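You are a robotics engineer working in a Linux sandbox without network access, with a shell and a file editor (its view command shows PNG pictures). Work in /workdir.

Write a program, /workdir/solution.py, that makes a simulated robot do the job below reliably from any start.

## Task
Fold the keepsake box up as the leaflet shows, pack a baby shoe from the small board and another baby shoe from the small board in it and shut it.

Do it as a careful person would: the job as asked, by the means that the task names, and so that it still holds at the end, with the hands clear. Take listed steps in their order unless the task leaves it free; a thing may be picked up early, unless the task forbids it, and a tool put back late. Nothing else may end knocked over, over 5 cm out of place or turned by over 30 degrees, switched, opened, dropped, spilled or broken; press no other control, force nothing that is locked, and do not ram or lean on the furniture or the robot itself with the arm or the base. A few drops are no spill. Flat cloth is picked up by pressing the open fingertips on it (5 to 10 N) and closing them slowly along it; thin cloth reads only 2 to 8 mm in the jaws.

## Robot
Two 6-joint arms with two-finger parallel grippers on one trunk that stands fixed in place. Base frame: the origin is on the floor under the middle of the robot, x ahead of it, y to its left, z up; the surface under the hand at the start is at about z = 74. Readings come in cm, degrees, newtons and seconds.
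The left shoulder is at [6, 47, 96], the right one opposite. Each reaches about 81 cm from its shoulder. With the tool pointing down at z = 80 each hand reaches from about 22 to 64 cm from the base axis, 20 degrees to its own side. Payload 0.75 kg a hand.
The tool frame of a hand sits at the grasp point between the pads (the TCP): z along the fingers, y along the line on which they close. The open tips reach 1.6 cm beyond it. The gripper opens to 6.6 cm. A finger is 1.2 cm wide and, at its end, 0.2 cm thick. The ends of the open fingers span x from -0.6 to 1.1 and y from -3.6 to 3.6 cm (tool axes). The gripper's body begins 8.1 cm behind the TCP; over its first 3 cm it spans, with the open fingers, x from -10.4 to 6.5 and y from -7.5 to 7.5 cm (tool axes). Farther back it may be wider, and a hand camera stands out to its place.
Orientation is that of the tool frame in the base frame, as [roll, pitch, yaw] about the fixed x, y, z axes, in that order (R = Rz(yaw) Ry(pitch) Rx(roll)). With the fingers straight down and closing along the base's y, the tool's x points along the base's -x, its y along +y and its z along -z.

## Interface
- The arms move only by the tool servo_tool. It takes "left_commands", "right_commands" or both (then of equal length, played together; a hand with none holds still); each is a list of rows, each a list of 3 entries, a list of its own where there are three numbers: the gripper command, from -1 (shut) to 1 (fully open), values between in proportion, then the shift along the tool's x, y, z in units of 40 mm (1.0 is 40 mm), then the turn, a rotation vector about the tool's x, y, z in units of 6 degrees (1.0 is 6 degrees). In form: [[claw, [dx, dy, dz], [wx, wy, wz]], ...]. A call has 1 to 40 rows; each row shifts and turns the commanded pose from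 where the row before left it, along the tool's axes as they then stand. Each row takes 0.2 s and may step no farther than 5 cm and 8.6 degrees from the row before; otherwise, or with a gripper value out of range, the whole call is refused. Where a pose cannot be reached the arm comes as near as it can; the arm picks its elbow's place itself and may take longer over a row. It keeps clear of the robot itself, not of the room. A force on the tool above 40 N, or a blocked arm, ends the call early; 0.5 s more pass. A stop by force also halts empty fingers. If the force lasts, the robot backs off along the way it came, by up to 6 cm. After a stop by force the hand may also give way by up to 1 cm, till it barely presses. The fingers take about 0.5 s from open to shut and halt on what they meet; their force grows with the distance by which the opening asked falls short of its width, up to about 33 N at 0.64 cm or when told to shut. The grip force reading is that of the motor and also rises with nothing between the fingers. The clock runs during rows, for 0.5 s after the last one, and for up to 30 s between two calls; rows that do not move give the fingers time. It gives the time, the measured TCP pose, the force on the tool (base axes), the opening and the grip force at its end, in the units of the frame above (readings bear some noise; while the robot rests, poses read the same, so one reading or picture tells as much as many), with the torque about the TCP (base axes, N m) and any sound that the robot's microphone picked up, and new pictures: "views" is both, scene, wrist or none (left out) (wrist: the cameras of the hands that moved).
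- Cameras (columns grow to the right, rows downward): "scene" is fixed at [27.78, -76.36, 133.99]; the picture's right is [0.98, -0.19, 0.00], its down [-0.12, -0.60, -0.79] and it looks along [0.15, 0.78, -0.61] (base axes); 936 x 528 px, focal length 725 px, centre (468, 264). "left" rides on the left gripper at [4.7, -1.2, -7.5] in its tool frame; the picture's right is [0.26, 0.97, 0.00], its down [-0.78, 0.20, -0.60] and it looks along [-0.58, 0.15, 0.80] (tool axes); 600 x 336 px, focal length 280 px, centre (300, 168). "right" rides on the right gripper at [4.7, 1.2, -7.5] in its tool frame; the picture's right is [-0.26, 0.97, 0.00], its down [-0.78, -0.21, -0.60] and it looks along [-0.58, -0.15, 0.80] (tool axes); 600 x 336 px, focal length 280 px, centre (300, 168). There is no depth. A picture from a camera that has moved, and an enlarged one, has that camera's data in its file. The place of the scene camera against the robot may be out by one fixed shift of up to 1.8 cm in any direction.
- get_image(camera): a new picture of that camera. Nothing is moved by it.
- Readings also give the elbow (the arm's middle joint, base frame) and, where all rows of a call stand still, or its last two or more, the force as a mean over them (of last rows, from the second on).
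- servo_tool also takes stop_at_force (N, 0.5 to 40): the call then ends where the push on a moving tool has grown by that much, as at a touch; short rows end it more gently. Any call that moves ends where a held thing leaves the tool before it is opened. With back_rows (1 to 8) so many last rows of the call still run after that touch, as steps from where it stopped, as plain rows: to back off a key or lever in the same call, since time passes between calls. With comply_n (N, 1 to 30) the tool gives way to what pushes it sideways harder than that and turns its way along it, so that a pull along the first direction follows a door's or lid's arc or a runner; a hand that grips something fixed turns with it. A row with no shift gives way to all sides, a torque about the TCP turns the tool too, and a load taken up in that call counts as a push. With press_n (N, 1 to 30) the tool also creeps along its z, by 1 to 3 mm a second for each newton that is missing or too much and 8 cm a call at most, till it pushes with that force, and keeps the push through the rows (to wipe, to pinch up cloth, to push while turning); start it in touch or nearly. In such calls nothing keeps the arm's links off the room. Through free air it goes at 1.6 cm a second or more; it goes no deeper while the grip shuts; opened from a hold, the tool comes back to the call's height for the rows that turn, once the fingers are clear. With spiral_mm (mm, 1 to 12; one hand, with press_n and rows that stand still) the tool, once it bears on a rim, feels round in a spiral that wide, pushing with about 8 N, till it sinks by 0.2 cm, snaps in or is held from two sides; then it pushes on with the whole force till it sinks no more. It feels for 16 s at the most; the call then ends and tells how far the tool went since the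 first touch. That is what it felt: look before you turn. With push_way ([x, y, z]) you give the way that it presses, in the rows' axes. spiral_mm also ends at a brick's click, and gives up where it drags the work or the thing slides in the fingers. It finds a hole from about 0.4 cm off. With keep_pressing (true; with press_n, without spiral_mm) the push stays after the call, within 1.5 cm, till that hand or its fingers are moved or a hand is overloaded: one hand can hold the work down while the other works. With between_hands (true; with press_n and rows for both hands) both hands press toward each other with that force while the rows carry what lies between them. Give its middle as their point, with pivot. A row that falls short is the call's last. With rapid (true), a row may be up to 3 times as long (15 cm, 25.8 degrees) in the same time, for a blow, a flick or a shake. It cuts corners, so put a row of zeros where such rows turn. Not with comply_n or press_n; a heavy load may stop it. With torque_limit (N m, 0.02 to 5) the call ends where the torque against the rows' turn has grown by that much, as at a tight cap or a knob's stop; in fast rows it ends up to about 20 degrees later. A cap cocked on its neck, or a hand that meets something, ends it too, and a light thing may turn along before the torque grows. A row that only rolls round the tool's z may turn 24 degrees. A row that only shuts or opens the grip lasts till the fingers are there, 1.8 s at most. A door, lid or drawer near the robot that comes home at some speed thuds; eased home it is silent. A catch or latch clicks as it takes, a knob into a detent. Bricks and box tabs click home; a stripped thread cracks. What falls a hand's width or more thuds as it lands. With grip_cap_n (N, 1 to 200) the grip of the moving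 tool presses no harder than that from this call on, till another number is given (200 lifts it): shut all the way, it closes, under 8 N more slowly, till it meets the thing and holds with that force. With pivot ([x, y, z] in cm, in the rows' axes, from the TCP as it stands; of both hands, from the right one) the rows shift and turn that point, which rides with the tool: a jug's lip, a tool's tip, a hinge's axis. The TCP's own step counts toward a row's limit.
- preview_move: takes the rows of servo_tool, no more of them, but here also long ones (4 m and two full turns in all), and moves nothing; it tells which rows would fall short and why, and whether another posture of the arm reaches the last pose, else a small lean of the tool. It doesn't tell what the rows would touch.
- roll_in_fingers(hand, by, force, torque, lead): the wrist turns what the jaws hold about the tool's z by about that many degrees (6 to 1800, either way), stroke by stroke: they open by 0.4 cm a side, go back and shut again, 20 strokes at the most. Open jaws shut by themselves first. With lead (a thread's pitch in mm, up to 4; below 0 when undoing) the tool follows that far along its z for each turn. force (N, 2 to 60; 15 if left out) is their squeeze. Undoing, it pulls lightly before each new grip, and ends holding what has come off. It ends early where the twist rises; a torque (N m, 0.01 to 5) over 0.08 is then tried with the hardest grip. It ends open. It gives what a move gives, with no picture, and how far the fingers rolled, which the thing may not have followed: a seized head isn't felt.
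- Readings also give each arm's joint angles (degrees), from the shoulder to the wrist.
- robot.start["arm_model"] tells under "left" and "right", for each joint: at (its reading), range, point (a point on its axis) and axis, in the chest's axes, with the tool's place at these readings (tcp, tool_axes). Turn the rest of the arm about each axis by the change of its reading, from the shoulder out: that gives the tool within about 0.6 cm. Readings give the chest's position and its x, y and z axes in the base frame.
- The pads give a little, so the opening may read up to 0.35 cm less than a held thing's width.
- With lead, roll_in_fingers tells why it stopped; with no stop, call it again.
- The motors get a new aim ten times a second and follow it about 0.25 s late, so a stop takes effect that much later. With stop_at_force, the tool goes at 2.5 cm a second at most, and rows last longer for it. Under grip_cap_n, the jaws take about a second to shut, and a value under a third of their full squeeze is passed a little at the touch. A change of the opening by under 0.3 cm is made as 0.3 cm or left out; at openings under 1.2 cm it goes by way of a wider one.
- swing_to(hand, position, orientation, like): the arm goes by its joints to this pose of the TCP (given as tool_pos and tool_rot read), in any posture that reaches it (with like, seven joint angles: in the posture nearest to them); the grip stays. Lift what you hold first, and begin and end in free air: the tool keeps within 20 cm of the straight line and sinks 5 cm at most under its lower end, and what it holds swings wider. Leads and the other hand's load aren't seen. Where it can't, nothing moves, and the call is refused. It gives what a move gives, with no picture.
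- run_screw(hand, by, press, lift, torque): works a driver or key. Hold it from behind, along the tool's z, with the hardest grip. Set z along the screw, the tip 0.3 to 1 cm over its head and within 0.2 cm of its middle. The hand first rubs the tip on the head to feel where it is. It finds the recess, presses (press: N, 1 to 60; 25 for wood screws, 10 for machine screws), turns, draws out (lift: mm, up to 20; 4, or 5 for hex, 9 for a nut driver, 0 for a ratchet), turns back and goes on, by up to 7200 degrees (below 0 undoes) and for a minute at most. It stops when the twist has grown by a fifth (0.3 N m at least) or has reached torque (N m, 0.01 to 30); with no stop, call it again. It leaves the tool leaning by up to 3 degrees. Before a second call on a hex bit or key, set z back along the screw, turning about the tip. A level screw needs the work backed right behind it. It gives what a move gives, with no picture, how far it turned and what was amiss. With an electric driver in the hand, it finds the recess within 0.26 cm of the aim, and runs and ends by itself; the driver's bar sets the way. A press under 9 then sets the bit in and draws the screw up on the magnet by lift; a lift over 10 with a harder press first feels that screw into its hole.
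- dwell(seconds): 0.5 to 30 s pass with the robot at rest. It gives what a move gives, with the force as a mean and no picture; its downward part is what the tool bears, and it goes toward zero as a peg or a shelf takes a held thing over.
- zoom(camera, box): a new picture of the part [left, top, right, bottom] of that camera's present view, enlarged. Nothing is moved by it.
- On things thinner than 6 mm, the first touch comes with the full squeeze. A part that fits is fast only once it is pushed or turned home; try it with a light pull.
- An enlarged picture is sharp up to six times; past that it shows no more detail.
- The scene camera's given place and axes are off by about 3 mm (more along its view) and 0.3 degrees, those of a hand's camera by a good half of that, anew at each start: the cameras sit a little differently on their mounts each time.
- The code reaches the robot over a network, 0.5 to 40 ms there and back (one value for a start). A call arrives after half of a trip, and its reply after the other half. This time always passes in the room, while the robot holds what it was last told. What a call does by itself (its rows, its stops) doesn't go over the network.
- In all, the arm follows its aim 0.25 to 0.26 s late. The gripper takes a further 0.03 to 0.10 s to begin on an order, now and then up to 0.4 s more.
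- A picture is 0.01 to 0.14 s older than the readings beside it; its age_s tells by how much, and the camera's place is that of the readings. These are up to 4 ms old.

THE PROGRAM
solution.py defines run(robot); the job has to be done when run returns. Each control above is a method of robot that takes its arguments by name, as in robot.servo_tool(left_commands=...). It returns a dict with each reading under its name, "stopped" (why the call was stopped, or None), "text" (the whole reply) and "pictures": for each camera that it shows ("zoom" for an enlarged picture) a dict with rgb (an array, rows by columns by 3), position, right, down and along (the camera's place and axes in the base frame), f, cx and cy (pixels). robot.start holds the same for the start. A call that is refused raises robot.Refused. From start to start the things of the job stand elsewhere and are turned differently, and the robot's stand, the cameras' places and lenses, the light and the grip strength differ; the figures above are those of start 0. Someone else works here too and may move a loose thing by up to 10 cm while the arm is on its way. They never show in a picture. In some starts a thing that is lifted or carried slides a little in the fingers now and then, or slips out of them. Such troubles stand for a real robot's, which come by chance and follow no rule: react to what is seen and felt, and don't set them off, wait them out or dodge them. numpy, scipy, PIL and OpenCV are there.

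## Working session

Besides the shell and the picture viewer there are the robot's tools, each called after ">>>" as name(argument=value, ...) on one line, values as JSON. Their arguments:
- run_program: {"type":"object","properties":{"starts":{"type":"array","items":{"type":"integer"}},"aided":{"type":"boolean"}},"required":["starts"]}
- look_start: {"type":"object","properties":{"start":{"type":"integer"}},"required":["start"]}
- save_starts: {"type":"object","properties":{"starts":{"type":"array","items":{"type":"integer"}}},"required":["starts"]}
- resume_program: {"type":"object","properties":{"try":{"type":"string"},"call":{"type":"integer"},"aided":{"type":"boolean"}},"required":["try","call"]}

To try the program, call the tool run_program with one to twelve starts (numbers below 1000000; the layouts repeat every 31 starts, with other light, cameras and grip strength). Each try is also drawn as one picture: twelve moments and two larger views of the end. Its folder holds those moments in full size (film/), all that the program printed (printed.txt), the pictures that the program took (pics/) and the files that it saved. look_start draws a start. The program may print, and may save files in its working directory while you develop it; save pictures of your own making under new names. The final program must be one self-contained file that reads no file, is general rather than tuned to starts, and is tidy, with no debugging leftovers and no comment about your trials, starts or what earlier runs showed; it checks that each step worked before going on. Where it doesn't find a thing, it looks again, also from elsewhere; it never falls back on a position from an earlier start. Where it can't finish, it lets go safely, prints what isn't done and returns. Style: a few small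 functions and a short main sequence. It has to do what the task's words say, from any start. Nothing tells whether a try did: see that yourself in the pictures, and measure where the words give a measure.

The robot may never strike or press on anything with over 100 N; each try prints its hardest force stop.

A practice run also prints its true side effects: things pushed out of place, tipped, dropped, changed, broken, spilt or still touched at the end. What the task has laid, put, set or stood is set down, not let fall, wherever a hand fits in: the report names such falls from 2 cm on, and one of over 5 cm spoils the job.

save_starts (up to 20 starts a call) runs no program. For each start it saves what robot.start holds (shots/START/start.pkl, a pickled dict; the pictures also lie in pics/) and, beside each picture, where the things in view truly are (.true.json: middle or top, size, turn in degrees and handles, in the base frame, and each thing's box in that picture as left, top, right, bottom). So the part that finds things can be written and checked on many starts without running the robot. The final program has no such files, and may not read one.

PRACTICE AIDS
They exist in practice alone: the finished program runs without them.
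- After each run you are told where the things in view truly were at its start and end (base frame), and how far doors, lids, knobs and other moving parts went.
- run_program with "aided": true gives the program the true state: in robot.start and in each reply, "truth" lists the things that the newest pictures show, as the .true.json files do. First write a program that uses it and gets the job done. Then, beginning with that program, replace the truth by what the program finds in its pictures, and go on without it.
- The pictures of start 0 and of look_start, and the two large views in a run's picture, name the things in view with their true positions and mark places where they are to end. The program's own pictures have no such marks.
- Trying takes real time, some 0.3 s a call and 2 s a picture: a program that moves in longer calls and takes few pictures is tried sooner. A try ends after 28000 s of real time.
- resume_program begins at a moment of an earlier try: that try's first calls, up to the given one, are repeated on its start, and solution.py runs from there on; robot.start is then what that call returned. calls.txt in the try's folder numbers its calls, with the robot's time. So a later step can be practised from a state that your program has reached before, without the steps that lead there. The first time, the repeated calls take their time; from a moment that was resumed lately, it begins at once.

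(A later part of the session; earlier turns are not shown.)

```bash
cd /workdir; ls; ls src dev; wc -l src/*.py; cat src/core.py
```

```text
dev
pics
runs
shots
solution.py
src
start0
tmp
dev:
b.sh
base.py
e1.py
e2.py
e3.py
e4.py
e5.py
e6.py
e7.py
e8.py
fake.py
fit0.py
fit1.py
geom.py
l.sh
mk.sh
mont.py
pinch_ear.txt
srch.py

src:
core.py
devhead.py
devmain.py
m1.py
m2.py
model.py
steps.py
vision.py
x1.py
x2.py
x3.py
x4.py
x5.py
  252 src/core.py
   40 src/devhead.py
   18 src/devmain.py
    6 src/m1.py
    5 src/m2.py
   85 src/model.py
  382 src/steps.py
  179 src/vision.py
   23 src/x1.py
   41 src/x2.py
   17 src/x3.py
   18 src/x4.py
    8 src/x5.py
 1074 total
from functools import lru_cache

import cv2
import numpy as np
from scipy.ndimage import map_coordinates
from scipy.spatial.transform import Rotation

X, Y, UP = np.eye(3)
TABLE = 74.0
OPEN = 6.6
TIP = np.array([0.3, 0, 1.6])                    # middle of the shut fingertips, tool frame
LAG = np.array([.25, .48, .41, .14, .1, .25])    # degrees by which friction holds each joint back
GIVE = np.array([.7, .2, .28, .7, .42, 2.])      # degrees by which each joint yields per N m
JOINTS = [0, 1, 3, 4, 5, 6]


class Failure(Exception):
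    """A step of the job could not be completed."""


# ---------------------------------------------------------------- geometry

def unit(v):
    return np.asarray(v, float) / np.linalg.norm(v)


def rot(v):
    """Rotation matrix of a rotation vector in degrees."""
    return cv2.Rodrigues(np.radians(np.asarray(v, float)))[0]


def rotvec(R):
    return Rotation.from_matrix(R).as_rotvec(degrees=True)


def pose(p, R=np.eye(3)):
    T = np.eye(4)
    T[:3, :3], T[:3, 3] = R, p
    return T


def about(point, v):
    """Turn by the rotation vector v about an axis through point."""
    R = rot(v)
    return pose(point - R @ point, R)


def apply(T, p):
    return np.asarray(p, float) @ T[:3, :3].T + T[:3, 3]


def frame(z, x):
    """Tool orientation with the fingers along z and the hand camera on the side x."""
    z = unit(z)
    x = unit(x - z * np.dot(x, z))
    return np.column_stack([x, np.cross(z, x), z])


def leaning(toward, degrees, camera):
    """Fingers down, the wrist leaning toward a level direction."""
    return rot(degrees * np.cross(UP, unit(toward))) @ frame(-UP, camera)


def tool(p, R, offset=0):
    """TCP pose that puts the fingertips, or a point offset from them, at p."""
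    return pose(np.asarray(p, float) - R @ (TIP + offset), R)


def blend(A, B, s):
    turn = rotvec(A[:3, :3].T @ B[:3, :3])
    return pose(A[:3, 3] + s * (B[:3, 3] - A[:3, 3]), A[:3, :3] @ rot(s * turn))


def gap(A, B):
    """Distance and angle between two poses."""
    return np.linalg.norm(B[:3, 3] - A[:3, 3]), np.linalg.norm(rotvec(A[:3, :3].T @ B[:3, :3]))


# ---------------------------------------------------------------- arms

class Chain:
    """Kinematics of one arm."""

    def __init__(self, start, side):
        model, chest = start['arm_model'][side], np.array(start['chest position'])
        self.at = np.array(model['at'])[JOINTS]
        self.limits = np.array(model['range'])[JOINTS].T
        self.points = np.array(model['point'])[JOINTS] + chest
        self.axes = np.array([unit(model['axis'][i]) for i in JOINTS])
        axes = Rotation.from_matrix(np.transpose(model['tool_axes'])).as_matrix()
        self.home = pose(model['tcp'] + chest, axes)

    def jacobian(self, q):
        T, points, axes = np.eye(4), [], []
        for point, axis, angle in zip(self.points, self.axes, q - self.at):
            points.append(apply(T, point))
            axes.append(T[:3, :3] @ axis)
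            T = T @ about(point, axis * angle)
        T = T @ self.home
        return T, np.vstack([np.cross(axes, T[:3, 3] - points).T, np.transpose(axes)])

    def forward(self, q):
        return self.jacobian(q)[0]

    def inverse(self, G, q):
        """Joint angles near q for the pose G, and the miss that remains."""
        for _ in range(40):
            T, J = self.jacobian(q)
            error = np.r_[G[:3, 3] - T[:3, 3], 20 * cv2.Rodrigues(G[:3, :3] @ T[:3, :3].T)[0].ravel()]
            if np.abs(error).max() < 2e-3:
                break
            J[3:] *= 20
            step = np.degrees(np.linalg.solve(J.T @ J + .3 * np.eye(6), J.T @ error))
            q = np.clip(q + step * min(1, 25 / np.abs(step).max()), *self.limits)
        return q, np.abs(error).max()

    def solve(self, G):
        """Joint angles for the pose G with the elbow up and the wrist bent down."""
        out = G[:3, 3] - 20 * G[:3, 2] - self.points[1]
        waist = self.axes[0][2] * np.degrees(np.arctan2(out[1], out[0]))
        spin = rotvec(frame(G[:3, 2], -out * [1, 1, 0] - 30 * UP).T @ G[:3, :3])[2]
        tries = [self.inverse(G, np.array([waist, 25, 80, 0, 60, np.clip(s * spin, -170, 170)])) for s in (1, -1)]
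        return min(tries, key=lambda t: (t[1] > .05, t[0][4] < 0, abs(t[0][3])))


class Arm:
    """Queues the rows of one arm, with allowance for its joint offsets, friction and give."""

    def __init__(self, rig, side):
        self.rig, self.side = rig, side
        self.sign = 1 if side == 'left' else -1
        self.chain = Chain(rig.start, side)
        self.offsets, self.mount = np.zeros((2, 6))
        self.width = self.reading('grip_width')
        self.free = True
        self.rows = []
        self.reset()

    def reset(self):
        self.way, self.bend, self.load, self.lead = np.zeros(6), np.zeros(6), np.zeros(3), np.zeros(3)
        self.aim = self.joints()

    def reading(self, name):
        return self.rig.last[f'{self.side}_{name}']

    def joints(self):
        """Joint readings, refined by the finer reading of the TCP."""
        q = np.array(self.reading('joint angles'))[JOINTS]
        T, J = self.chain.jacobian(q)
        J, error = J[:3], self.reading('tool_pos') - T[:3, 3]
        return q + np.degrees(J.T @ np.linalg.solve(J @ J.T + 10 * np.eye(3), error))

    def pose(self):
        return self.chain.forward(self.joints() + self.offsets)

    def goal(self):
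        return self.chain.forward(self.aim + self.offsets)

    def command(self):
        lag = LAG + [0, .008 * self.aim[1], 0, 0, 0, 0]
        return self.chain.forward(self.aim + self.bend + lag * self.way)

    def row(self, q, load, width):
        T, J = self.chain.jacobian(q)
        bend = GIVE * (J.T @ np.r_[load, np.cross(T[:3, :3] @ TIP, load)]) / 100
        before, q = self.command(), q - self.offsets
        self.way = np.clip(self.way + (q + bend - self.aim - self.bend) / .06, -1, 1)
        self.aim, self.bend, self.load, self.width = q, bend, load, width
        after = self.command()
        count = int(np.max(np.divide(gap(before, after), [4.8, 8.4]))) + 1
        for i in range(count):
            D = np.linalg.inv(blend(before, after, i / count)) @ blend(before, after, (i + 1) / count)
            self.rows.append([min(1., 2 * width / OPEN - 1), (D[:3, 3] / 4).tolist(), (rotvec(D[:3, :3]) / 6).tolist()])

    def to(self, G, load=None, width=None, step=2.5, turn=5, rows=1):
        """Queue a straight move; load is the force that the fingertips exert at its end."""
        A, load0, width0 = self.goal(), self.load, self.width
        load = load0 if load is None else load * np.ones(3)
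        width = width0 if width is None else width
        distance, angle = gap(A, G)
        count = max(rows, int(max(distance / step, angle / turn, np.linalg.norm(load - load0) / 4)) + 1)
        for s in np.arange(1, count + 1) / count:
            q, miss = self.chain.inverse(blend(A, G, s), self.aim + self.offsets)
            if miss > .5:
                raise Failure(f'the {self.side} hand cannot reach {np.round(G[:3, 3])}')
            self.row(q, load0 + s * (load - load0), width0 + s * (width - width0))
        return self

    def shift(self, by, **how):
        return self.to(pose(by) @ self.goal(), **how)

    def stay(self, **how):
        return self.to(self.goal(), **how)

    def swing(self, G, width=None):
        """Queue a move by the joints through free air."""
        q0, (q1, miss) = self.aim + self.offsets, self.chain.solve(G)
        if miss > .5:
            raise Failure(f'the {self.side} hand cannot reach {np.round(G[:3, 3])}')
        path = np.linspace(q0, q1, 21)
        poses = [self.chain.forward(q) for q in path]
        steps = np.array([gap(a, b) for a, b in zip(poses, poses[1:])]) / [3.2, 6]
        cost = np.r_[0, np.cumsum(np.maximum(steps.max(1), np.abs(q1 - q0).max() / 160 + 1e-6))]
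        for c in np.linspace(0, cost[-1], int(cost[-1]) + 2)[1:]:
            s = np.interp(c, cost, np.linspace(0, 1, 21))
            self.row(q0 + s * (q1 - q0), np.zeros(3), self.width if width is None else width)
        return self

    def go(self, **options):
        return self.rig.go(**options)

    def follow(self, G, axes=np.eye(3), **how):
        """Move to G against a load; what is missing along the given axes is made up in the next moves."""
        self.free = False
        self.to(pose(self.lead) @ G, **how).go()
        miss = apply(G, TIP) - apply(self.pose(), TIP)
        self.lead = np.clip((self.lead + .7 * miss) @ np.transpose(axes), -1.2, 1.2) @ axes


class Rig:
    """Both arms and the cameras."""

    def __init__(self, robot):
        self.robot = robot
        self.start = self.last = robot.start
        self.heard = []
        self.left, self.right = self.arms = Arm(self, 'left'), Arm(self, 'right')

    def go(self, **options):
        """Play the queued rows of both arms together; False if the move was stopped."""
        moving = [arm for arm in self.arms if arm.rows]
        count = max(len(arm.rows) for arm in moving)
        rows = {}
        for arm in moving:
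            still = [arm.rows[-1][0], [0, 0, 0], [0, 0, 0]]
            rows[f'{arm.side}_commands'], arm.rows = arm.rows + [still] * (count - len(arm.rows)), []
        for i in range(0, count, 40):
            self.last = self.robot.servo_tool(**{key: r[i:i + 40] for key, r in rows.items()}, **options)
            self.heard += ['click'] * self.last['text'].count('click')
            if self.last['stopped']:
                for arm in moving:
                    arm.reset()
                return False
        for arm in moving:
            if arm.free and not arm.load.any():
                arm.aim = arm.joints()
        return True

    def wait(self, seconds):
        self.last = self.robot.dwell(seconds=seconds)
```

```bash
cd /workdir; cat src/model.py src/vision.py
```

```text
# ---------------------------------------------------------------- the box
# Flat blank, base in the middle: x leads to the far side wall, y to the front wall.

CARD = 0.3


def mirrored(half):
    return half + [(-x, y) for x, y in half[::-1]]


def blank_panels():
    """Each panel's parent, a point of its crease, the way out from the crease, and its outline."""
    panels = {
        'base': (None, None, None, mirrored([(8.15, 8.15), (8.15, -8.15)])),
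        'front': ('base', (0, 8.15), Y, mirrored([(8.28, 13.66), (8.28, 8.15)])),
        'top': ('front', (0, 13.66), Y, mirrored([(7.9, 14.34), (7.9, 13.66)])),
        'inner': ('top', (0, 14.34), Y, mirrored([(7.57, 19.78), (7.9, 14.34)])),
        'back': ('base', (0, -8.15), -Y, mirrored([(8.28, -8.15), (8.28, -13.66)])),
        'lid': ('back', (0, -13.66), -Y, mirrored([(7.8, -13.66), (7.8, -28.97)])),
        'flap': ('lid', (0, -28.97), -Y, mirrored([(7.4, -28.97), (6.1, -33.5)])),
    }
    wing = [(7.8, -14.2), (9, -14.4), (10.3, -15.7), (11.5, -17.3), (12.45, -19.2), (12.45, -26.3), (7.8, -28.1)]
    ear = [(8.48, 7.8), (8.48, 13.75), (12.4, 13.75), (13.45, 11.9), (13.45, 7.8)]
    for side, s in (('far', 1), ('near', -1)):
        wall = [(8.15, 7.8), (13.65, 7.8), (13.65, -7.8), (8.15, -7.8)]
        panels[f'{side} wall'] = ('base', (s * 8.15, 0), s * X, [(s * x, y) for x, y in wall])
        panels[f'{side} wing'] = ('lid', (s * 7.8, -22.75), s * X, [(s * x, y) for x, y in wing])
        for end, e in (('front', 1), ('back', -1)):
            outline = [(s * x, e * y) for x, y in ear]
            panels[f'{side} {end} ear'] = (f'{side} wall', (s * 11, e * 7.8), e * Y, outline)
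    return panels


def rim(outline):
    """Points along the longer sides of an outline, and the way out at each."""
    points, outward = [], []
    for a, b in zip(outline, np.roll(outline, -1, 0)):
        length, out = np.linalg.norm(b - a), unit(np.cross(b - a, UP))
        for s in np.linspace(.4, length - .4, int(length / .6) * (length > 1.5)):
            points.append(a + (b - a) * s / length)
            outward.append(out * np.sign(out @ (a - outline.mean(0))))
    return np.array(points), np.array(outward)


PANELS = blank_panels()
OUTLINES = {name: np.insert(np.array(panel[3], float), 2, 0, axis=1) for name, panel in PANELS.items()}
RIMS = {name: rim(outline) for name, outline in OUTLINES.items()}


def placed(x, y, yaw):
    return pose([x, y, TABLE], rot(yaw * UP))


def crease(name):
    """A point of a panel's crease, the way out from it and the panel's length, in the flat blank."""
    _, point, out, outline = PANELS[name]
    return np.array([*point, CARD / 2]), out, np.max((np.array(outline) - point) @ out[:2])


@lru_cache(500)
def hinge(name, angle):
    point, out, _ = crease(name)
    return about(point, angle * np.cross(out, UP))


class Box:
    """Where the box stands (x, y, yaw) and how far each crease is folded."""

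    def __init__(self, place):
        self.place = np.array(place, float)
        self.angles = {name: 0. for name in PANELS if name != 'base'}

    def frame(self, name='base', angle=None):
        """Takes points of a panel from the flat blank to the robot's frame."""
        if name == 'base':
            return placed(*self.place)
        return self.frame(PANELS[name][0]) @ hinge(name, self.angles[name] if angle is None else angle)

    def frames(self):
        frames = {'base': self.frame()}
        for name, angle in self.angles.items():
            frames[name] = frames[PANELS[name][0]] @ hinge(name, angle)
        return frames


# ---------------------------------------------------------------- seeing

class View:
    """One picture, sorted by colour, with the pose of its camera."""

    def __init__(self, picture, arm=None):
        self.focal, self.centre = picture['f'], np.array([picture['cx'], picture['cy']]) - .5
        axes = np.column_stack([picture['right'], picture['down'], picture['along']])
        self.camera = self.told = pose(picture['position'], Rotation.from_matrix(axes).as_matrix())
        if arm:
            self.arm, self.joints = arm, arm.joints()
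            self.camera = self.corrected(arm.offsets, arm.mount)
        red, green, blue = cv2.split(cv2.GaussianBlur(picture['rgb'].astype(np.float32), (0, 0), .7))
        total = red + green + blue + 30
        self.green, yellow = (green - red) / total, (green - blue) / total
        self.card = self.green > .09
        self.wood = (yellow - self.green > .065) & (yellow > .04)
        self.pink = (self.green + .6 * yellow < -.035) & (self.green > -.16) & (yellow < .045) & (total > 150)
        self.votes = cv2.resize(self.card - self.wood.astype(np.float32), None, fx=.5, fy=.5, interpolation=cv2.INTER_AREA)

    def corrected(self, offsets, mount):
        """The pose of a hand camera, given the errors of the arm's joints and of the camera's mount."""
        forward = self.arm.chain.forward
        return forward(self.joints + offsets) @ np.linalg.inv(forward(self.joints)) @ self.told @ nudge(mount)

    def pixels(self, points, camera=None):
        camera = self.camera if camera is None else camera
        local = (points - camera[:3, 3]) @ camera[:3, :3]
        return self.focal * local[..., :2] / np.maximum(local[..., 2:], 1) + self.centre

    def on_level(self, pixels, z):
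        """Where the rays through some pixels meet the height z."""
        rays = np.insert((pixels - self.centre) / self.focal, 2, 1, axis=-1) @ self.camera[:3, :3].T
        return self.camera[:3, 3] + rays * (z - self.camera[2, 3]) / np.minimum(rays[..., 2:], -.05)

    def facing(self, F):
        """Lifts points of the flat blank to the face of a panel that is turned to the camera."""
        return CARD * UP * (F[:3, 2] @ (self.camera[:3, 3] - F[:3, 3]) > 0)

    def silhouette(self, frames):
        """The box as it would cover the picture, at half size."""
        mask = np.zeros(self.votes.shape, np.uint8)
        for name, F in frames.items():
            corners = self.pixels(apply(F, OUTLINES[name] + self.facing(F)))
            cv2.fillPoly(mask, [np.round(4 * corners - 2).astype(np.int32)], 1, shift=3)
        return mask

    def edges(self, frames, reach):
        """Points on the outline of the box that find an edge between card and table within `reach` pixels.

        Gives each one's panel, its place in the blank, the pixel of the edge and the edge's normal.
        """
        mask, steps = self.silhouette(frames), np.arange(-reach - 4, reach + 4.1, .5)
        for name, F in frames.items():
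            points, outward = RIMS[name]
            points = points + self.facing(F)
            at = self.pixels(apply(F, points))
            run = self.pixels(apply(F, points + .1 * np.cross(UP, outward))) - at
            normal = run[:, ::-1] * [1, -1] / (np.linalg.norm(run, axis=1, keepdims=True) + 1e-9)
            normal *= np.sign(np.sum(normal * (self.pixels(apply(F, points + .1 * outward)) - at), 1, keepdims=True))
            lines = at[:, None] + steps[:, None] * normal[:, None]
            green, wood = sample(self.green, lines), sample(self.wood, lines)
            fall = np.where((green[:, 2:-14] > .09) & (wood[:, 16:] > .5), green[:, 7:-9] - green[:, 9:-7], 0)
            best = np.argmax(fall * np.exp(-.5 * (steps[8:-8] / reach) ** 2), 1)
            rows, near = np.arange(len(at)), best[:, None] + np.arange(5, 12)
            weights = np.maximum(green[rows[:, None], near - 1] - green[rows[:, None], near + 1], 1e-6)
            found = at + normal * (np.sum(weights * steps[near], 1) / weights.sum(1))[:, None]
            covered = sample(mask, (at[:, None] + np.array([[3], [6]]) * normal[:, None]) / 2 - .25).sum(1)
            good = (fall[rows, best] > .015) & (covered < .3)
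            yield name, points[good], found[good], normal[good]

    def misses(self, edges, frames, camera):
        """Distances in pixels between the edges that were found and the outline of the box."""
        points = np.vstack([apply(frames[name], points) for name, points, _, _ in edges])
        found, normal = (np.vstack([edge[i] for edge in edges]) for i in (2, 3))
        return np.sum((self.pixels(points, camera) - found) * normal, 1)


def sample(image, pixels):
    return map_coordinates(image, [pixels[..., 1], pixels[..., 0]], float, order=1)


def nudge(v):
    return pose(v[:3], rot(v[3:]))


def climb(score, start, steps, rounds):
    """Pattern search for the highest score, with steps that are halved from round to round."""
    best, top = np.array(start, float), score(start)
    for scale in .5 ** np.arange(rounds):
        moves, improved = np.vstack([np.diag(steps), -np.diag(steps)]) * scale, True
        while improved:
            improved = False
            for move in moves:
                value = score(best + move)
                if value > top:
                    best, top, improved = best + move, value, True
    return best, top


def cover(box, views):
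    """How much card, less how much table, the box covers in the pictures."""
    frames = box.frames()
    return sum(view.votes[view.silhouette(frames) > 0].sum() for view in views)


def search(box, views, starts):
    """Move the box to where it best covers the card in the pictures."""
    def score(place):
        box.place = place
        return cover(box, views)
    box.place, top = max((climb(score, start, [3, 3, 8], 5) for start in starts), key=lambda found: found[1])
    return top


def fit(box, views, names=(), slack=(.15, .25), sure=(3, 3, 6), reaches=(10, 6, 4, 3)):
    """Fit the box's place and the named creases to the edges in the pictures, each camera with some slack.

    Gives the edges that were used in each picture, and the cameras as they were fitted.
    """
    start = np.r_[box.place, [box.angles[name] for name in names], np.zeros(6 * len(views))]
    spread = np.r_[sure, [12] * len(names), np.tile(np.repeat(slack, 3), len(views))]
    x, cameras = np.zeros(len(start)), [view.camera for view in views]

    def arrange(x):
        values = start + x * spread
        box.place = values[:3]
        box.angles.update(zip(names, values[3:]))
        for view, camera, error in zip(views, cameras, values[3 + len(names):].reshape(-1, 6)):
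            view.camera = camera @ nudge(error)
        return box.frames()

    def misses(x):
        frames = arrange(x)
        return np.concatenate([view.misses(found, frames, view.camera) for view, found in zip(views, edges)])

    for reach in reaches:
        frames = arrange(x)
        edges = [list(view.edges(frames, reach)) for view in views]
        x = descend(misses, x, max(.6, reach / 4), 3)
    arrange(x)
    return edges


def descend(misses, x, noise, count):
    """Robust Gauss-Newton steps on the misses, for unknowns that are scaled to a spread of one."""
    for _ in range(count):
        r = misses(x)
        J = np.column_stack([misses(x + step) - r for step in 1e-3 * np.eye(len(x))]) / 1e-3
        weighted = J.T / (4 * (noise ** 2 + r ** 2))
        x = x - np.linalg.solve(weighted @ J + np.eye(len(x)), weighted @ r + x)
    return x


def calibrate(box, views):
    """Find the errors of both arms' joints and camera mounts from pictures of the flat blank.

    Gives the share of the edges that agree with the result, in the picture where it is smallest.
    """
    arms, edges = list(dict.fromkeys(view.arm for view in views)), []
    for view in views:
        seen = Box(box.place)
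        search(seen, [view], [box.place])
        edges += fit(seen, [view], slack=(1.5, 4), sure=(.01, .01, .01), reaches=(24, 16, 10, 6, 4, 3))
    start = box.place.copy()

    def each(x):
        box.place = start + 4 * x[:3]
        for arm, errors in zip(arms, x[3:].reshape(-1, 12)):
            arm.offsets, arm.mount = 2.5 * errors[:6], .17 * errors[6:]
        frames = box.frames()
        return [view.misses(found, frames, view.corrected(view.arm.offsets, view.arm.mount)) for view, found in zip(views, edges)]

    x = np.zeros(3 + 12 * len(arms))
    for noise in (20, 5, 2, 1):
        x = descend(lambda x: np.concatenate(each(x)), x, noise, 2)
    return each(x)
```

```bash
cd /workdir; cat src/steps.py
```

```text
# ---------------------------------------------------------------- basic moves

VERB=FAKE=0
CREASE_TORQUE = 23.     # N cm at which a long crease yields


def hover(arm, G, width, height=8):
    """Queue a move to a place above the pose G."""
    return arm.swing(pose(height * UP) @ G, width)


def withdraw(arm, height=8):
    """Queue a move off the work, straight up."""
    if arm.load.any():
        arm.stay(load=0)
    arm.free, arm.lead = True, np.zeros(3)
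    return arm.shift(height * UP, step=1.5)


def park(arm):
    """Queue a move to the arm's own side, clear of the other arm."""
    return arm.swing(tool([36, arm.sign * 27, TABLE + 20], leaning(arm.sign * Y, 10, arm.sign * Y)))


def press(arm, G, force):
    """Queue a gentle landing at the pose G that ends with the given push."""
    arm.to(pose(1.5 * UP) @ G, step=2).to(pose(.1 * UP) @ G, step=.5)
    return arm.stay(load=-force * UP, rows=3)


def touching(arm, p):
    """Pose of the shut fingertips at p, leaning toward the shoulder as far as the reach demands."""
    home = (arm.chain.points[1] - p) * [1, 1, 0]
    lean = np.degrees(np.arcsin(np.clip((np.linalg.norm(home) - 46) / 22, 0, .7)))
    return tool(p, leaning(home, lean, home))


def hold(box, arm, spot, lean=None, toward=None, force=13):
    """Press the shut fingertips on a spot of the flat card; with a lean, they leave room for the other hand."""
    B = box.frame()
    p, side = apply(B, [*spot, CARD]), B[:3, :3] @ (arm.sign * Y if toward is None else toward)
    G = touching(arm, p) if lean is None else tool(p, leaning(side, lean, -side))
    press(hover(arm, G, 0), G, force)
    return arm


def slide(rig, box, place, spots, force=10):
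    """Drag the box to a place under the fingertips; spots maps each arm to its spot."""
    for arm, spot in spots.items():
        hold(box, arm, spot, force=force)
    rig.go()
    start, change = box.place, place - box.place
    count = int(max(np.linalg.norm(change[:2]) / 3, abs(change[2]) / 8)) + 1
    lead = {arm: np.zeros(3) for arm in spots}
    for s in [*np.arange(1, count + 1) / count, 1]:
        box.place = start + s * change
        goals = {arm: apply(box.frame(), [*spot, CARD + .1]) for arm, spot in spots.items()}
        for arm, p in goals.items():
            arm.to(touching(arm, p + lead[arm]), rows=4)
        rig.go()
        for arm, p in goals.items():
            lead[arm] += np.clip(p - apply(arm.pose(), TIP), -1, 1) * [1, 1, 0]
    for arm in spots:
        arm.shift((apply(arm.pose(), TIP) - apply(arm.goal(), TIP)) * [1, 1, 0])


# ---------------------------------------------------------------- folding

# Stages of raising a panel: its angle; tilt, roll and yaw of the hand; push toward the crease; how far
# the fingertip is in from the edge and along it; and the number of moves.
WALK_UNDER = [(0, 4, 0, 11, 8, 0, 0, 0), (.6, 4, 0, 11, 8, 0, 0, 1), (1.15, 4, 24, 11, 8, 0, 0, 5),
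              (1.15, 10, 24, -9, 8, 0, 0, 2), (1.15, 10, 4, -9, 8, 0, 0, 4), (1.15, 10, 4, 11, 8, 0, 0, 2),
              (1.15, 14, 24, 11, 8, 0, 0, 4), (2.6, 14, 24, 0, 8, 0, 0, 2)]
SWING_UP = [(21, 17, 18, 0, 6, 0, 0, 4), (35, 17, 18, 0, 5, 0, 0, 2), (55, 15, 20, 0, 2, .4, 0, 2), (90, 3, 24, 0, 0, 1, 1.2, 3)]
CURL_UP = [(15, 22, 16, 0, 5, 0, 0, 3), (40, 38, 12, 0, 2, .5, 0, 4), (100, 25, 8, 0, 0, 1, -4, 7), (178, 25, 0, 0, 0, 1, -4.5, 8)]


def curled(angle):
    """How a bend of the inner wall's edge is shared among the three creases of the front."""
    front = np.interp(angle, [0, 40, 100, 116, 150, 180], [0, 25, 85, 91, 91, 84])
    inner = np.interp(angle, [0, 40, 100, 116], [0, 7, 7, 12])
    return dict(front=front, top=angle - front - inner, inner=inner)


def raise_panel(box, arm, name, lean, along, stages):
    """Walk one fingertip under the edge of a panel that lies on the table, and swing the panel up.

    The corners of the fingertip lift the cut edge in turn by friction, while the hand rolls toward `lean`
    and back, until the finger is under the card.
    """
    point, out, span = crease(name)
    edge = point + span * out + along * lean - CARD / 2 * UP
    B = box.frame()[:3, :3]
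    upright = frame(-UP, -lean)
    outer = upright.T @ out / 2
    shares = curled if name == 'inner' else lambda angle: {name: angle}
    per_cm = 1 / (1 + .63 * (name == 'inner')) * 5.5 / span
    drop = gone = 0

    def opening():
        return np.interp(box.angles[name], [50, 110], [OPEN, 3 if name == 'flap' else OPEN])

    def tip(T):
        return apply(T, TIP + opening() * outer) - abs(T[2, 0]) / 2 * UP

    def hand(angle, tilt, roll, yaw, inset, aside=0):
        box.angles.update(shares(angle))
        p = apply(box.frame(name), edge - inset * out + aside * lean) + (drop + max(0, angle - 90) / 400) * UP
        R = B @ rot(yaw * np.cross(lean, out)) @ rot(tilt * np.cross(UP, out)) @ rot(roll * np.cross(UP, lean)) @ upright
        return pose(p - tip(pose(0, R)), R)

    G = hand(0, 4, 0, 11, -1)
    press(hover(arm, G, OPEN), G, 1.5).go(); log('down', arm, box, [name])
    drop = tip(arm.pose())[2] - TABLE
    arm.free = False
    arm.to(hand(0, 4, 0, 11, 0), load=-2 * B @ out, step=.3).stay(load=-8 * B @ out, rows=3).go(); log('push', arm, box, list(shares(0)))
    stages = [(angle * per_cm, *rest) for angle, *rest in WALK_UNDER] + stages
    for before, after in zip(stages, stages[1:]):
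        for angle, tilt, roll, yaw, push, inset, aside, _ in np.linspace(before, after, after[-1] + 1)[1:]:
            G = hand(angle, tilt, roll, yaw, inset + gone * min(1, push / 4), aside)
            R = box.frame(name)[:3, :3]
            load = R @ (np.interp(angle, [0, 40, 135, 150], [0, 4, 4, 4 if name == 'inner' else 13]) * UP - push * out)
            axes = [R[:, 2], R @ out] if angle > 90 and name != 'inner' else [R[:, 2]]
            arm.follow(G, axes, load=load, width=opening(), step=.8, turn=3, rows=2)
            ahead = (push > 3) * (tip(G) - tip(arm.pose())) @ R @ out * (not FAKE)
            gone += .6 * ahead
            if ahead > .65 or gone > 1.5:
                log(f'LOST {angle:.1f} {tilt:.0f} {roll:.0f} {yaw:.0f} ahead{ahead:.2f} g{gone:.2f}', arm, box, list(shares(0)))
                arm.shift(apply(arm.pose(), TIP) - apply(arm.goal(), TIP))
                withdraw(arm).go()
                return False
            if VERB and angle<25: t=tip(arm.pose())-tip(G); print(f"{angle:.1f} t{tilt:.0f} r{roll:.0f} y{yaw:.0f} | a={truth(arm.rig.last).get(name,-9):.1f} z={tip(arm.pose())[2]-TABLE:.2f} dz={t[2]:.2f} dr={t@B@out:.2f} da={t@B@lean:.2f} g={gone:.2f} lead={arm.lead[2]:.2f} rot{rotvec(arm.pose()[:3,:3]@G[:3,:3].T)} F{np.array(arm.reading('ft_force'))}")
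        if after is stages[len(WALK_UNDER) - 1] and name != 'inner':
            box.place[:2] -= (gone - .2) * (B @ out)[:2]
            gone = .2
        if angle>2*per_cm or name=='inner': log(f'arc{angle:.0f} lead{arm.lead@R[:,2]:.2f} r{(tip(arm.pose()) - tip(G)) @ R@out:.2f} g{gone:.2f}', arm, box, list(shares(0))+['far front ear','near front ear'])
    for _ in range(4 * (name != 'inner')):
        arm.follow(G, axes, rows=8)
        log(f'hold lead{arm.lead@R[:,2]:.2f}', arm, box, list(shares(0))+['far front ear','near front ear'])
    peaks = shares(angle)
    for angle in np.linspace(angle, springback(angle) - 10 - 30 * (name == 'inner'), 7)[1:]:
        arm.to(hand(angle, tilt, roll, 0, np.clip(angle / 60 - .7, 0, 1), aside), load=0, width=opening(), step=1.2)
    withdraw(arm).go(); log('rest', arm, box, list(shares(0))+['far front ear','near front ear'])
    box.angles.update({panel: springback(peak) for panel, peak in peaks.items()})
    return True


def hook(rig, box, arm, name, *how):
    for _ in range(5):
        look(rig, box)
        if raise_panel(box, arm, name, *how):
            return
    raise Failure(name)


def springback(angle):
    """The angle at which a crease comes to rest after it was bent to the given one."""
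    return max(0, .66 * angle - 10)


def fold_ear(box, arm, side, end, peak):
    """Take an ear in the jaws from above and turn it in about its crease."""
    s, e = (1 if side == 'far' else -1), (1 if end == 'front' else -1)
    name, wall = f'{side} {end} ear', f'{side} wall'
    spot = np.array([s * 11.1, e * 11.5, CARD / 2])
    found = apply(box.frame(name), spot + s * X)
    start = box.angles[name] = max(0, box.angles[name])
    box.angles[wall] = 88
    grip = tool(spot, frame(-s * X + .1 * (s + e > 0) * Y, s * e * Y))
    jaws = box.frame(name) @ grip
    around = pose(.7 * (found - apply(jaws, TIP)) * [1, 1, 0]) @ jaws
    hover(arm, around, OPEN, 6).to(around, step=1.5).go(); log('around', arm, box, [name, wall])
    arm.free = False
    arm.to(jaws, width=0, rows=8).stay(rows=2).go(); log('clamp', arm, box, [name, wall])
    for angle in np.linspace(start, peak, 20)[1:]:
        arm.to(box.frame(name, angle) @ grip, turn=8)
    arm.go(); arm.rig.wait(7); log(f'peak{peak:.0f}', arm, box, [name, wall])
    for angle in np.linspace(peak, springback(peak), 10)[1:]:
        arm.to(box.frame(name, angle) @ grip, turn=8)
    arm.stay(width=4, rows=3).go(); log('open', arm, box, [name, wall])
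    withdraw(arm, 6).go(); log('rest', arm, box, [name, wall])
    box.angles[name] = springback(peak)


ALL=['front', 'top', 'inner','far wall','near wall','far front ear','near front ear','tilt']
FRONT = ('front', 'top', 'inner')


def between(stages):
    """The moves that lead through a table of stages, whose last column counts them."""
    return [row[:-1] for a, b in zip(stages, stages[1:]) for row in np.linspace(a, b, b[-1] + 1)[1:]]


def roll_over(rig, box):
    """Turn the top of the front wall in over the ears and pinch it until its tabs click into the floor."""
    arm, B = rig.left, box.frame()
    outward = B[:3, 1]

    def jaws(front, top, inner, spot, backed, clear=0):
        box.angles.update(front=front, top=top, inner=inner)
        inside = apply(box.frame('inner'), [-4, spot, -clear])
        behind = apply(box.frame('front'), [-4, 8 + min(4, inside[2] - TABLE - np.interp(inner, [10, 60], [1, 0])), -.15])
        outside = backed * behind + (1 - backed) * (inside + 5.4 * outward - 3.6 * UP)
        across = unit(outside - inside)
        R = rot(-np.interp(front + top + inner, [150, 230], [0, 10]) * across) @ frame(np.cross(across, B[:3, 0]), -B[:3, 0])
        return dict(G=tool((outside + inside) / 2, R), width=np.linalg.norm(outside - inside))

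    found = [box.angles[name] for name in FRONT]
    first = jaws(*found, 18.6, 0, 1.5)
    hover(arm, first['G'], first['width'], 5).to(**first, step=1.5).go(); log('over', arm, box, ALL)
    stages = [  # angles of the three creases, spot on the inner wall, share of the outer finger, push inward and down, moves
        (*found, 18.6, 0, 0, 0, 0), (70, 60, 5, 18.6, 0, 2, 1, 2), (80, 75, 8, 18.6, 0, 3, 2, 2), (82, 85, 10, 18.6, 1, 3, 4, 2),
        (90, 88, 10, 18.6, 1, 4, 5, 2), (90, 95, 40, 18.8, 1, 2, 5, 3), (90, 97, 60, 19.2, 1, 0, 6, 3)]
    for *where, inward, down in between(stages):
        arm.follow(**jaws(*where), load=-inward * outward - down * UP, step=.7, turn=3)
        log(f'roll{np.array(where)} lead{arm.lead}', arm, box, ALL)
    rig.heard = []
    G = tool(apply(B, [-4, 7.8, 1.1]), arm.goal()[:3, :3])
    for twist in (0, 0, 4, -4, 0):
        arm.to(G @ pose(0, rot(twist * UP)), width=0, load=6 * outward + 3 * UP, rows=6).go(); log('pinch', arm, box, ALL); print(arm.reading('grasp_force'))
        if arm.reading('grip_width') < 1.15 and not twist:
            break
    arm.stay(load=0, rows=3).go(grip_cap_n=7); log('light', arm, box, ALL)
    for down in (6, 10, 14, 18):
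        if 'click' in rig.heard or apply(arm.pose(), TIP)[2] < TABLE + .5:
            break
        arm.stay(load=-down * UP, rows=4).go(); log('down', arm, box, ALL)
    arm.stay(width=4, load=0, rows=3).go(grip_cap_n=200); log('open', arm, box, ALL)
    withdraw(arm, 7).go(); log('open', arm, box, ALL)


def drag(rig, box, place, front=11, back=-19):
    left, right = rig.arms
    for _ in range(3):
        if np.all(np.abs(box.place - place) < [.8, 1.2, 3.5]):
            return
        B = placed(*(box.place + place) / 2)
        spots = {arm: (np.clip(36 - apply(B, [0, v, 0])[0], -4, 4), v) for arm, v in ((left, front), (right, back))}
        slide(rig, box, np.array(place, float), spots)
        park(withdraw(right)); park(withdraw(left)).go(); look(rig, box); log('slid')


def fold_sides(rig, box):
    left, right = rig.arms
    drag(rig, box, [35, -9, 0])
    hold(box, left, (0, 1.5), 30).go()
    hook(rig, box, right, 'far wall', -Y, 2, SWING_UP + [(153, 6, 26, 0, 0, 1, 2, 7)])
    park(right); park(withdraw(left)).go(); look(rig, box)
    drag(rig, box, [40.5, -8.2, -12])
    hold(box, right, (1, -2), 30).go()
    hook(rig, box, left, 'near wall', Y, 2, SWING_UP + [(153, 6, 26, 0, 0, 1, 2, 7)])
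    park(left); park(withdraw(right)).go(); look(rig, box)


def fold_ears(rig, box):
    left, right = rig.arms
    for side, place, jobs in (('near', [38, -4.5, 0], ((right, 'back', left, (0, 12)), (left, 'front', right, (0, -12)))),
                              ('far', [33.5, -15.5, 0], ((right, 'front', left, (-3, 18)), (right, 'back', left, (-2, 12))))):
        drag(rig, box, place, 16)
        for arm, end, other, spot in jobs:
            hold(box, other, spot, 14).go()
            look(rig, box)
            fold_ear(box, arm, side, end, 155)
            park(arm); park(withdraw(other)).go()
    look(rig, box)


def fold_front(rig, box):
    left, right = rig.arms
    drag(rig, box, [35, -8.5, 0], 16)
    hold(box, right, (2, -3), 20).go()
    look(rig, box)
    hook(rig, box, left, 'inner', X, 1, CURL_UP)
    look(rig, box)
    roll_over(rig, box)
    park(left); park(withdraw(right)).go(); look(rig, box)


def carry(rig, box, place):
    """Take the near wall in the right hand's jaws and slide the box to a place."""
    arm, ACT = rig.right, ['near wall']
    grip = tool([-8.15, 0, 3.5], leaning(-Y, 20, Y))
    G = box.frame() @ grip
    hover(arm, G, 4.5, 6).to(G, step=1.5).stay(width=0, rows=6).go(); log('held', arm, box)
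    box.place = np.array(place, float)
    arm.to(box.frame() @ grip, step=2, turn=3).stay(rows=2).go(); log('carried', arm, box)
    arm.stay(width=4, rows=3)
    park(withdraw(arm, 6)).go(); look(rig, box); log('placed')


def fold_lid_edges(rig, box, peaks=(160, 160, 172)):
    left, right = rig.arms
    for name, place, peak in (('far wing', [33, 7, 0], peaks[0]), ('near wing', [32.5, 5.4, 21], peaks[1])):
        carry(rig, box, place)
        hold(box, left, (0, -17.5), 33, force=15).go()
        hook(rig, box, right, name, -Y, -.5, SWING_UP + [(peak, 6, 26, 0, 0, 1, 1.5, 7)])
        park(right); park(withdraw(left)).go(); look(rig, box)
    carry(rig, box, [32, 6.5, 8])
    hold(box, left, (0, -18.5), 32, force=17).go()
    hook(rig, box, right, 'flap', X, -.5, SWING_UP[:2] + [(55, 19, 14, 0, 2, .4, 0, 2), (90, 22, 8, 0, 0, 1, 0, 3), (peaks[2], 24, 4, 0, 0, 1, 0, 8)])
    park(right); park(withdraw(left)).go(); look(rig, box)


LID = ['back', 'lid', 'flap', 'far wing', 'near wing', 'far wall', 'near wall', 'far back ear', 'near back ear', 'tilt']


def swung(box, angle):
    """Set the back wall and the lid for a total turn of the lid."""
    back = min(max(.55 * angle, angle - 14), 88)
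    box.angles.update(back=back, lid=angle - back)


def fold_flap(rig, box, peak=95):
    left, right = rig.arms
    hold(box, left, (0, -18.5), 32, force=17).go()
    hook(rig, box, right, 'flap', X, -.5, SWING_UP[:2] + [(55, 19, 14, 0, 2, .4, 0, 2), (peak, 22, 8, 0, 0, 1, 0, 3)])
    park(right); park(withdraw(left)).go(); look(rig, box)


def shut_lid(rig, box):
    left, right = rig.arms
    ACT = ['flap', 'lid', 'top', 'inner', 'front']
    carry(rig, box, [35, -5, 0])
    B = box.frame()
    along, outward = B[:3, 0], B[:3, 1]
    slanted = leaning(outward, 35, -outward)
    G = tool(apply(B, [0, 7.3, 5.9]), slanted)
    press(hover(left, G, 0), G, 8).go(); log('hold', left, box, LID)
    grip = tool([0, -31, CARD / 2], frame(Y, -X))
    G = box.frame('flap') @ grip
    right.swing(G @ pose(-6 * UP), 4).to(G, step=1.5).stay(width=0, rows=6).go(); log('clamp', right, box, LID)
    right.free = False
    for angle in np.linspace(0, 75, 14)[1:]:
        swung(box, angle)
        right.to(box.frame('flap') @ grip)
    right.go(); log(f'lift', right, box, LID)
    rig.wait(3)
    for a in np.linspace(70, 35, 6):
        swung(box, a)
        right.to(box.frame('flap') @ grip)
    right.stay(width=5, rows=3).go(); log('open', right, box, LID)
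    right.shift(-6 * right.goal()[:3, 2]).go(); look(rig, box); log('rest', right, box, LID)
    start = box.angles['back'] + box.angles['lid']

    def behind(v, z, lean, width):
        return dict(G=tool(apply(B, [0, v, z]), leaning(-outward, lean, -along), width / 2 * Y), width=width)

    def on_lid(angle, clear=0):
        swung(box, angle)
        spot = np.interp(angle, [30, 65, 120], [-27.5, -27, -19.9])
        _, v, z = apply(np.linalg.inv(B) @ box.frame('lid'), [0, spot, -.2 - clear])
        return behind(v, z, np.interp(angle, [30, 80, 120], [40, 30, 50]), np.interp(angle, [70, 115], [0, OPEN]))

    def on_flap(lid, flap, at, clear=0):
        box.angles.update(back=90, lid=lid, flap=flap)
        return tool(apply(box.frame('flap'), [0, -28.97 - at, -clear]), slanted, X / 2)

    G = on_lid(start, 1)['G']
    hover(right, pose(-4 * outward) @ G, 0, 9).shift(-9 * UP).to(G).go(); log('behind', right, box, LID)
    for a in np.linspace(start, 120, 20)[1:]:
        right.to(**on_lid(a), step=1.5)
    right.to(**behind(-4.9, 9.3, 50, OPEN), step=.7).go(); log(f'push', right, box, LID)
    left.stay(load=0).shift(2 * UP + 1 * outward).shift(7 * outward + 5 * UP).go(); log('left off', right, box, LID)
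    for _ in range(2):
        right.follow(**behind(-4.1, 8.4, 50, OPEN), load=-5 * UP, step=.7); log(f'push', right, box, LID)
    first = box.angles['flap']
    left.to(on_flap(57, first, 3, 3), step=1.5).go(); log('front', left, box, LID); snap('s0', apply(B, [0, 3, 6]), 18)
    stages = [(57, first, 3, 0, 0), (58, 80, 3, 4, 2), (61, 105, 3, 7, 2), (72, 110, 3, 7, 3), (79, 103, 1.7, 7, 2)]
    for lid, flap, at, push in between(stages):
        G = on_flap(lid, flap, at)
        load = push * box.frame('flap')[:3, 2]
        right.to(pose(right.lead) @ behind(-4.1, 5.9 + 4 / np.tan(np.radians(lid)), 50, OPEN)['G'], load=(load @ outward) * -outward - 3 * UP, rows=3)
        left.follow(G, load=load, step=.7, rows=3); log(f'tuck{lid:.0f},{flap:.0f} lead{left.lead}', left, box, LID); log('', right, box, ['x'])
    snap('s2', apply(B, [0, 3, 6]), 18)
    left.shift(3 * outward + 1 * UP, load=0, step=1); right.stay(load=-6 * UP).go(); log('left off', right, box, LID)
    left.lead = np.zeros(3)
    G = tool(apply(B, [0, 5.5, 6]), slanted)
    left.shift(3 * UP).to(pose(4 * UP) @ G).to(G, load=-3 * UP, step=.5).stay(load=-9 * UP, rows=3).go(); log('press', left, box, LID)
    park(withdraw(right)).go(); log('press', left, box, LID)
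    rig.wait(5); log('press', left, box, LID)
    park(withdraw(left)).go(); refresh(rig, box); log('shut', None, box, LID)
    rig.wait(30); refresh(rig, box); log('shut', None, box, LID); snap('end', apply(B, [0, 3, 6]), 18)
```

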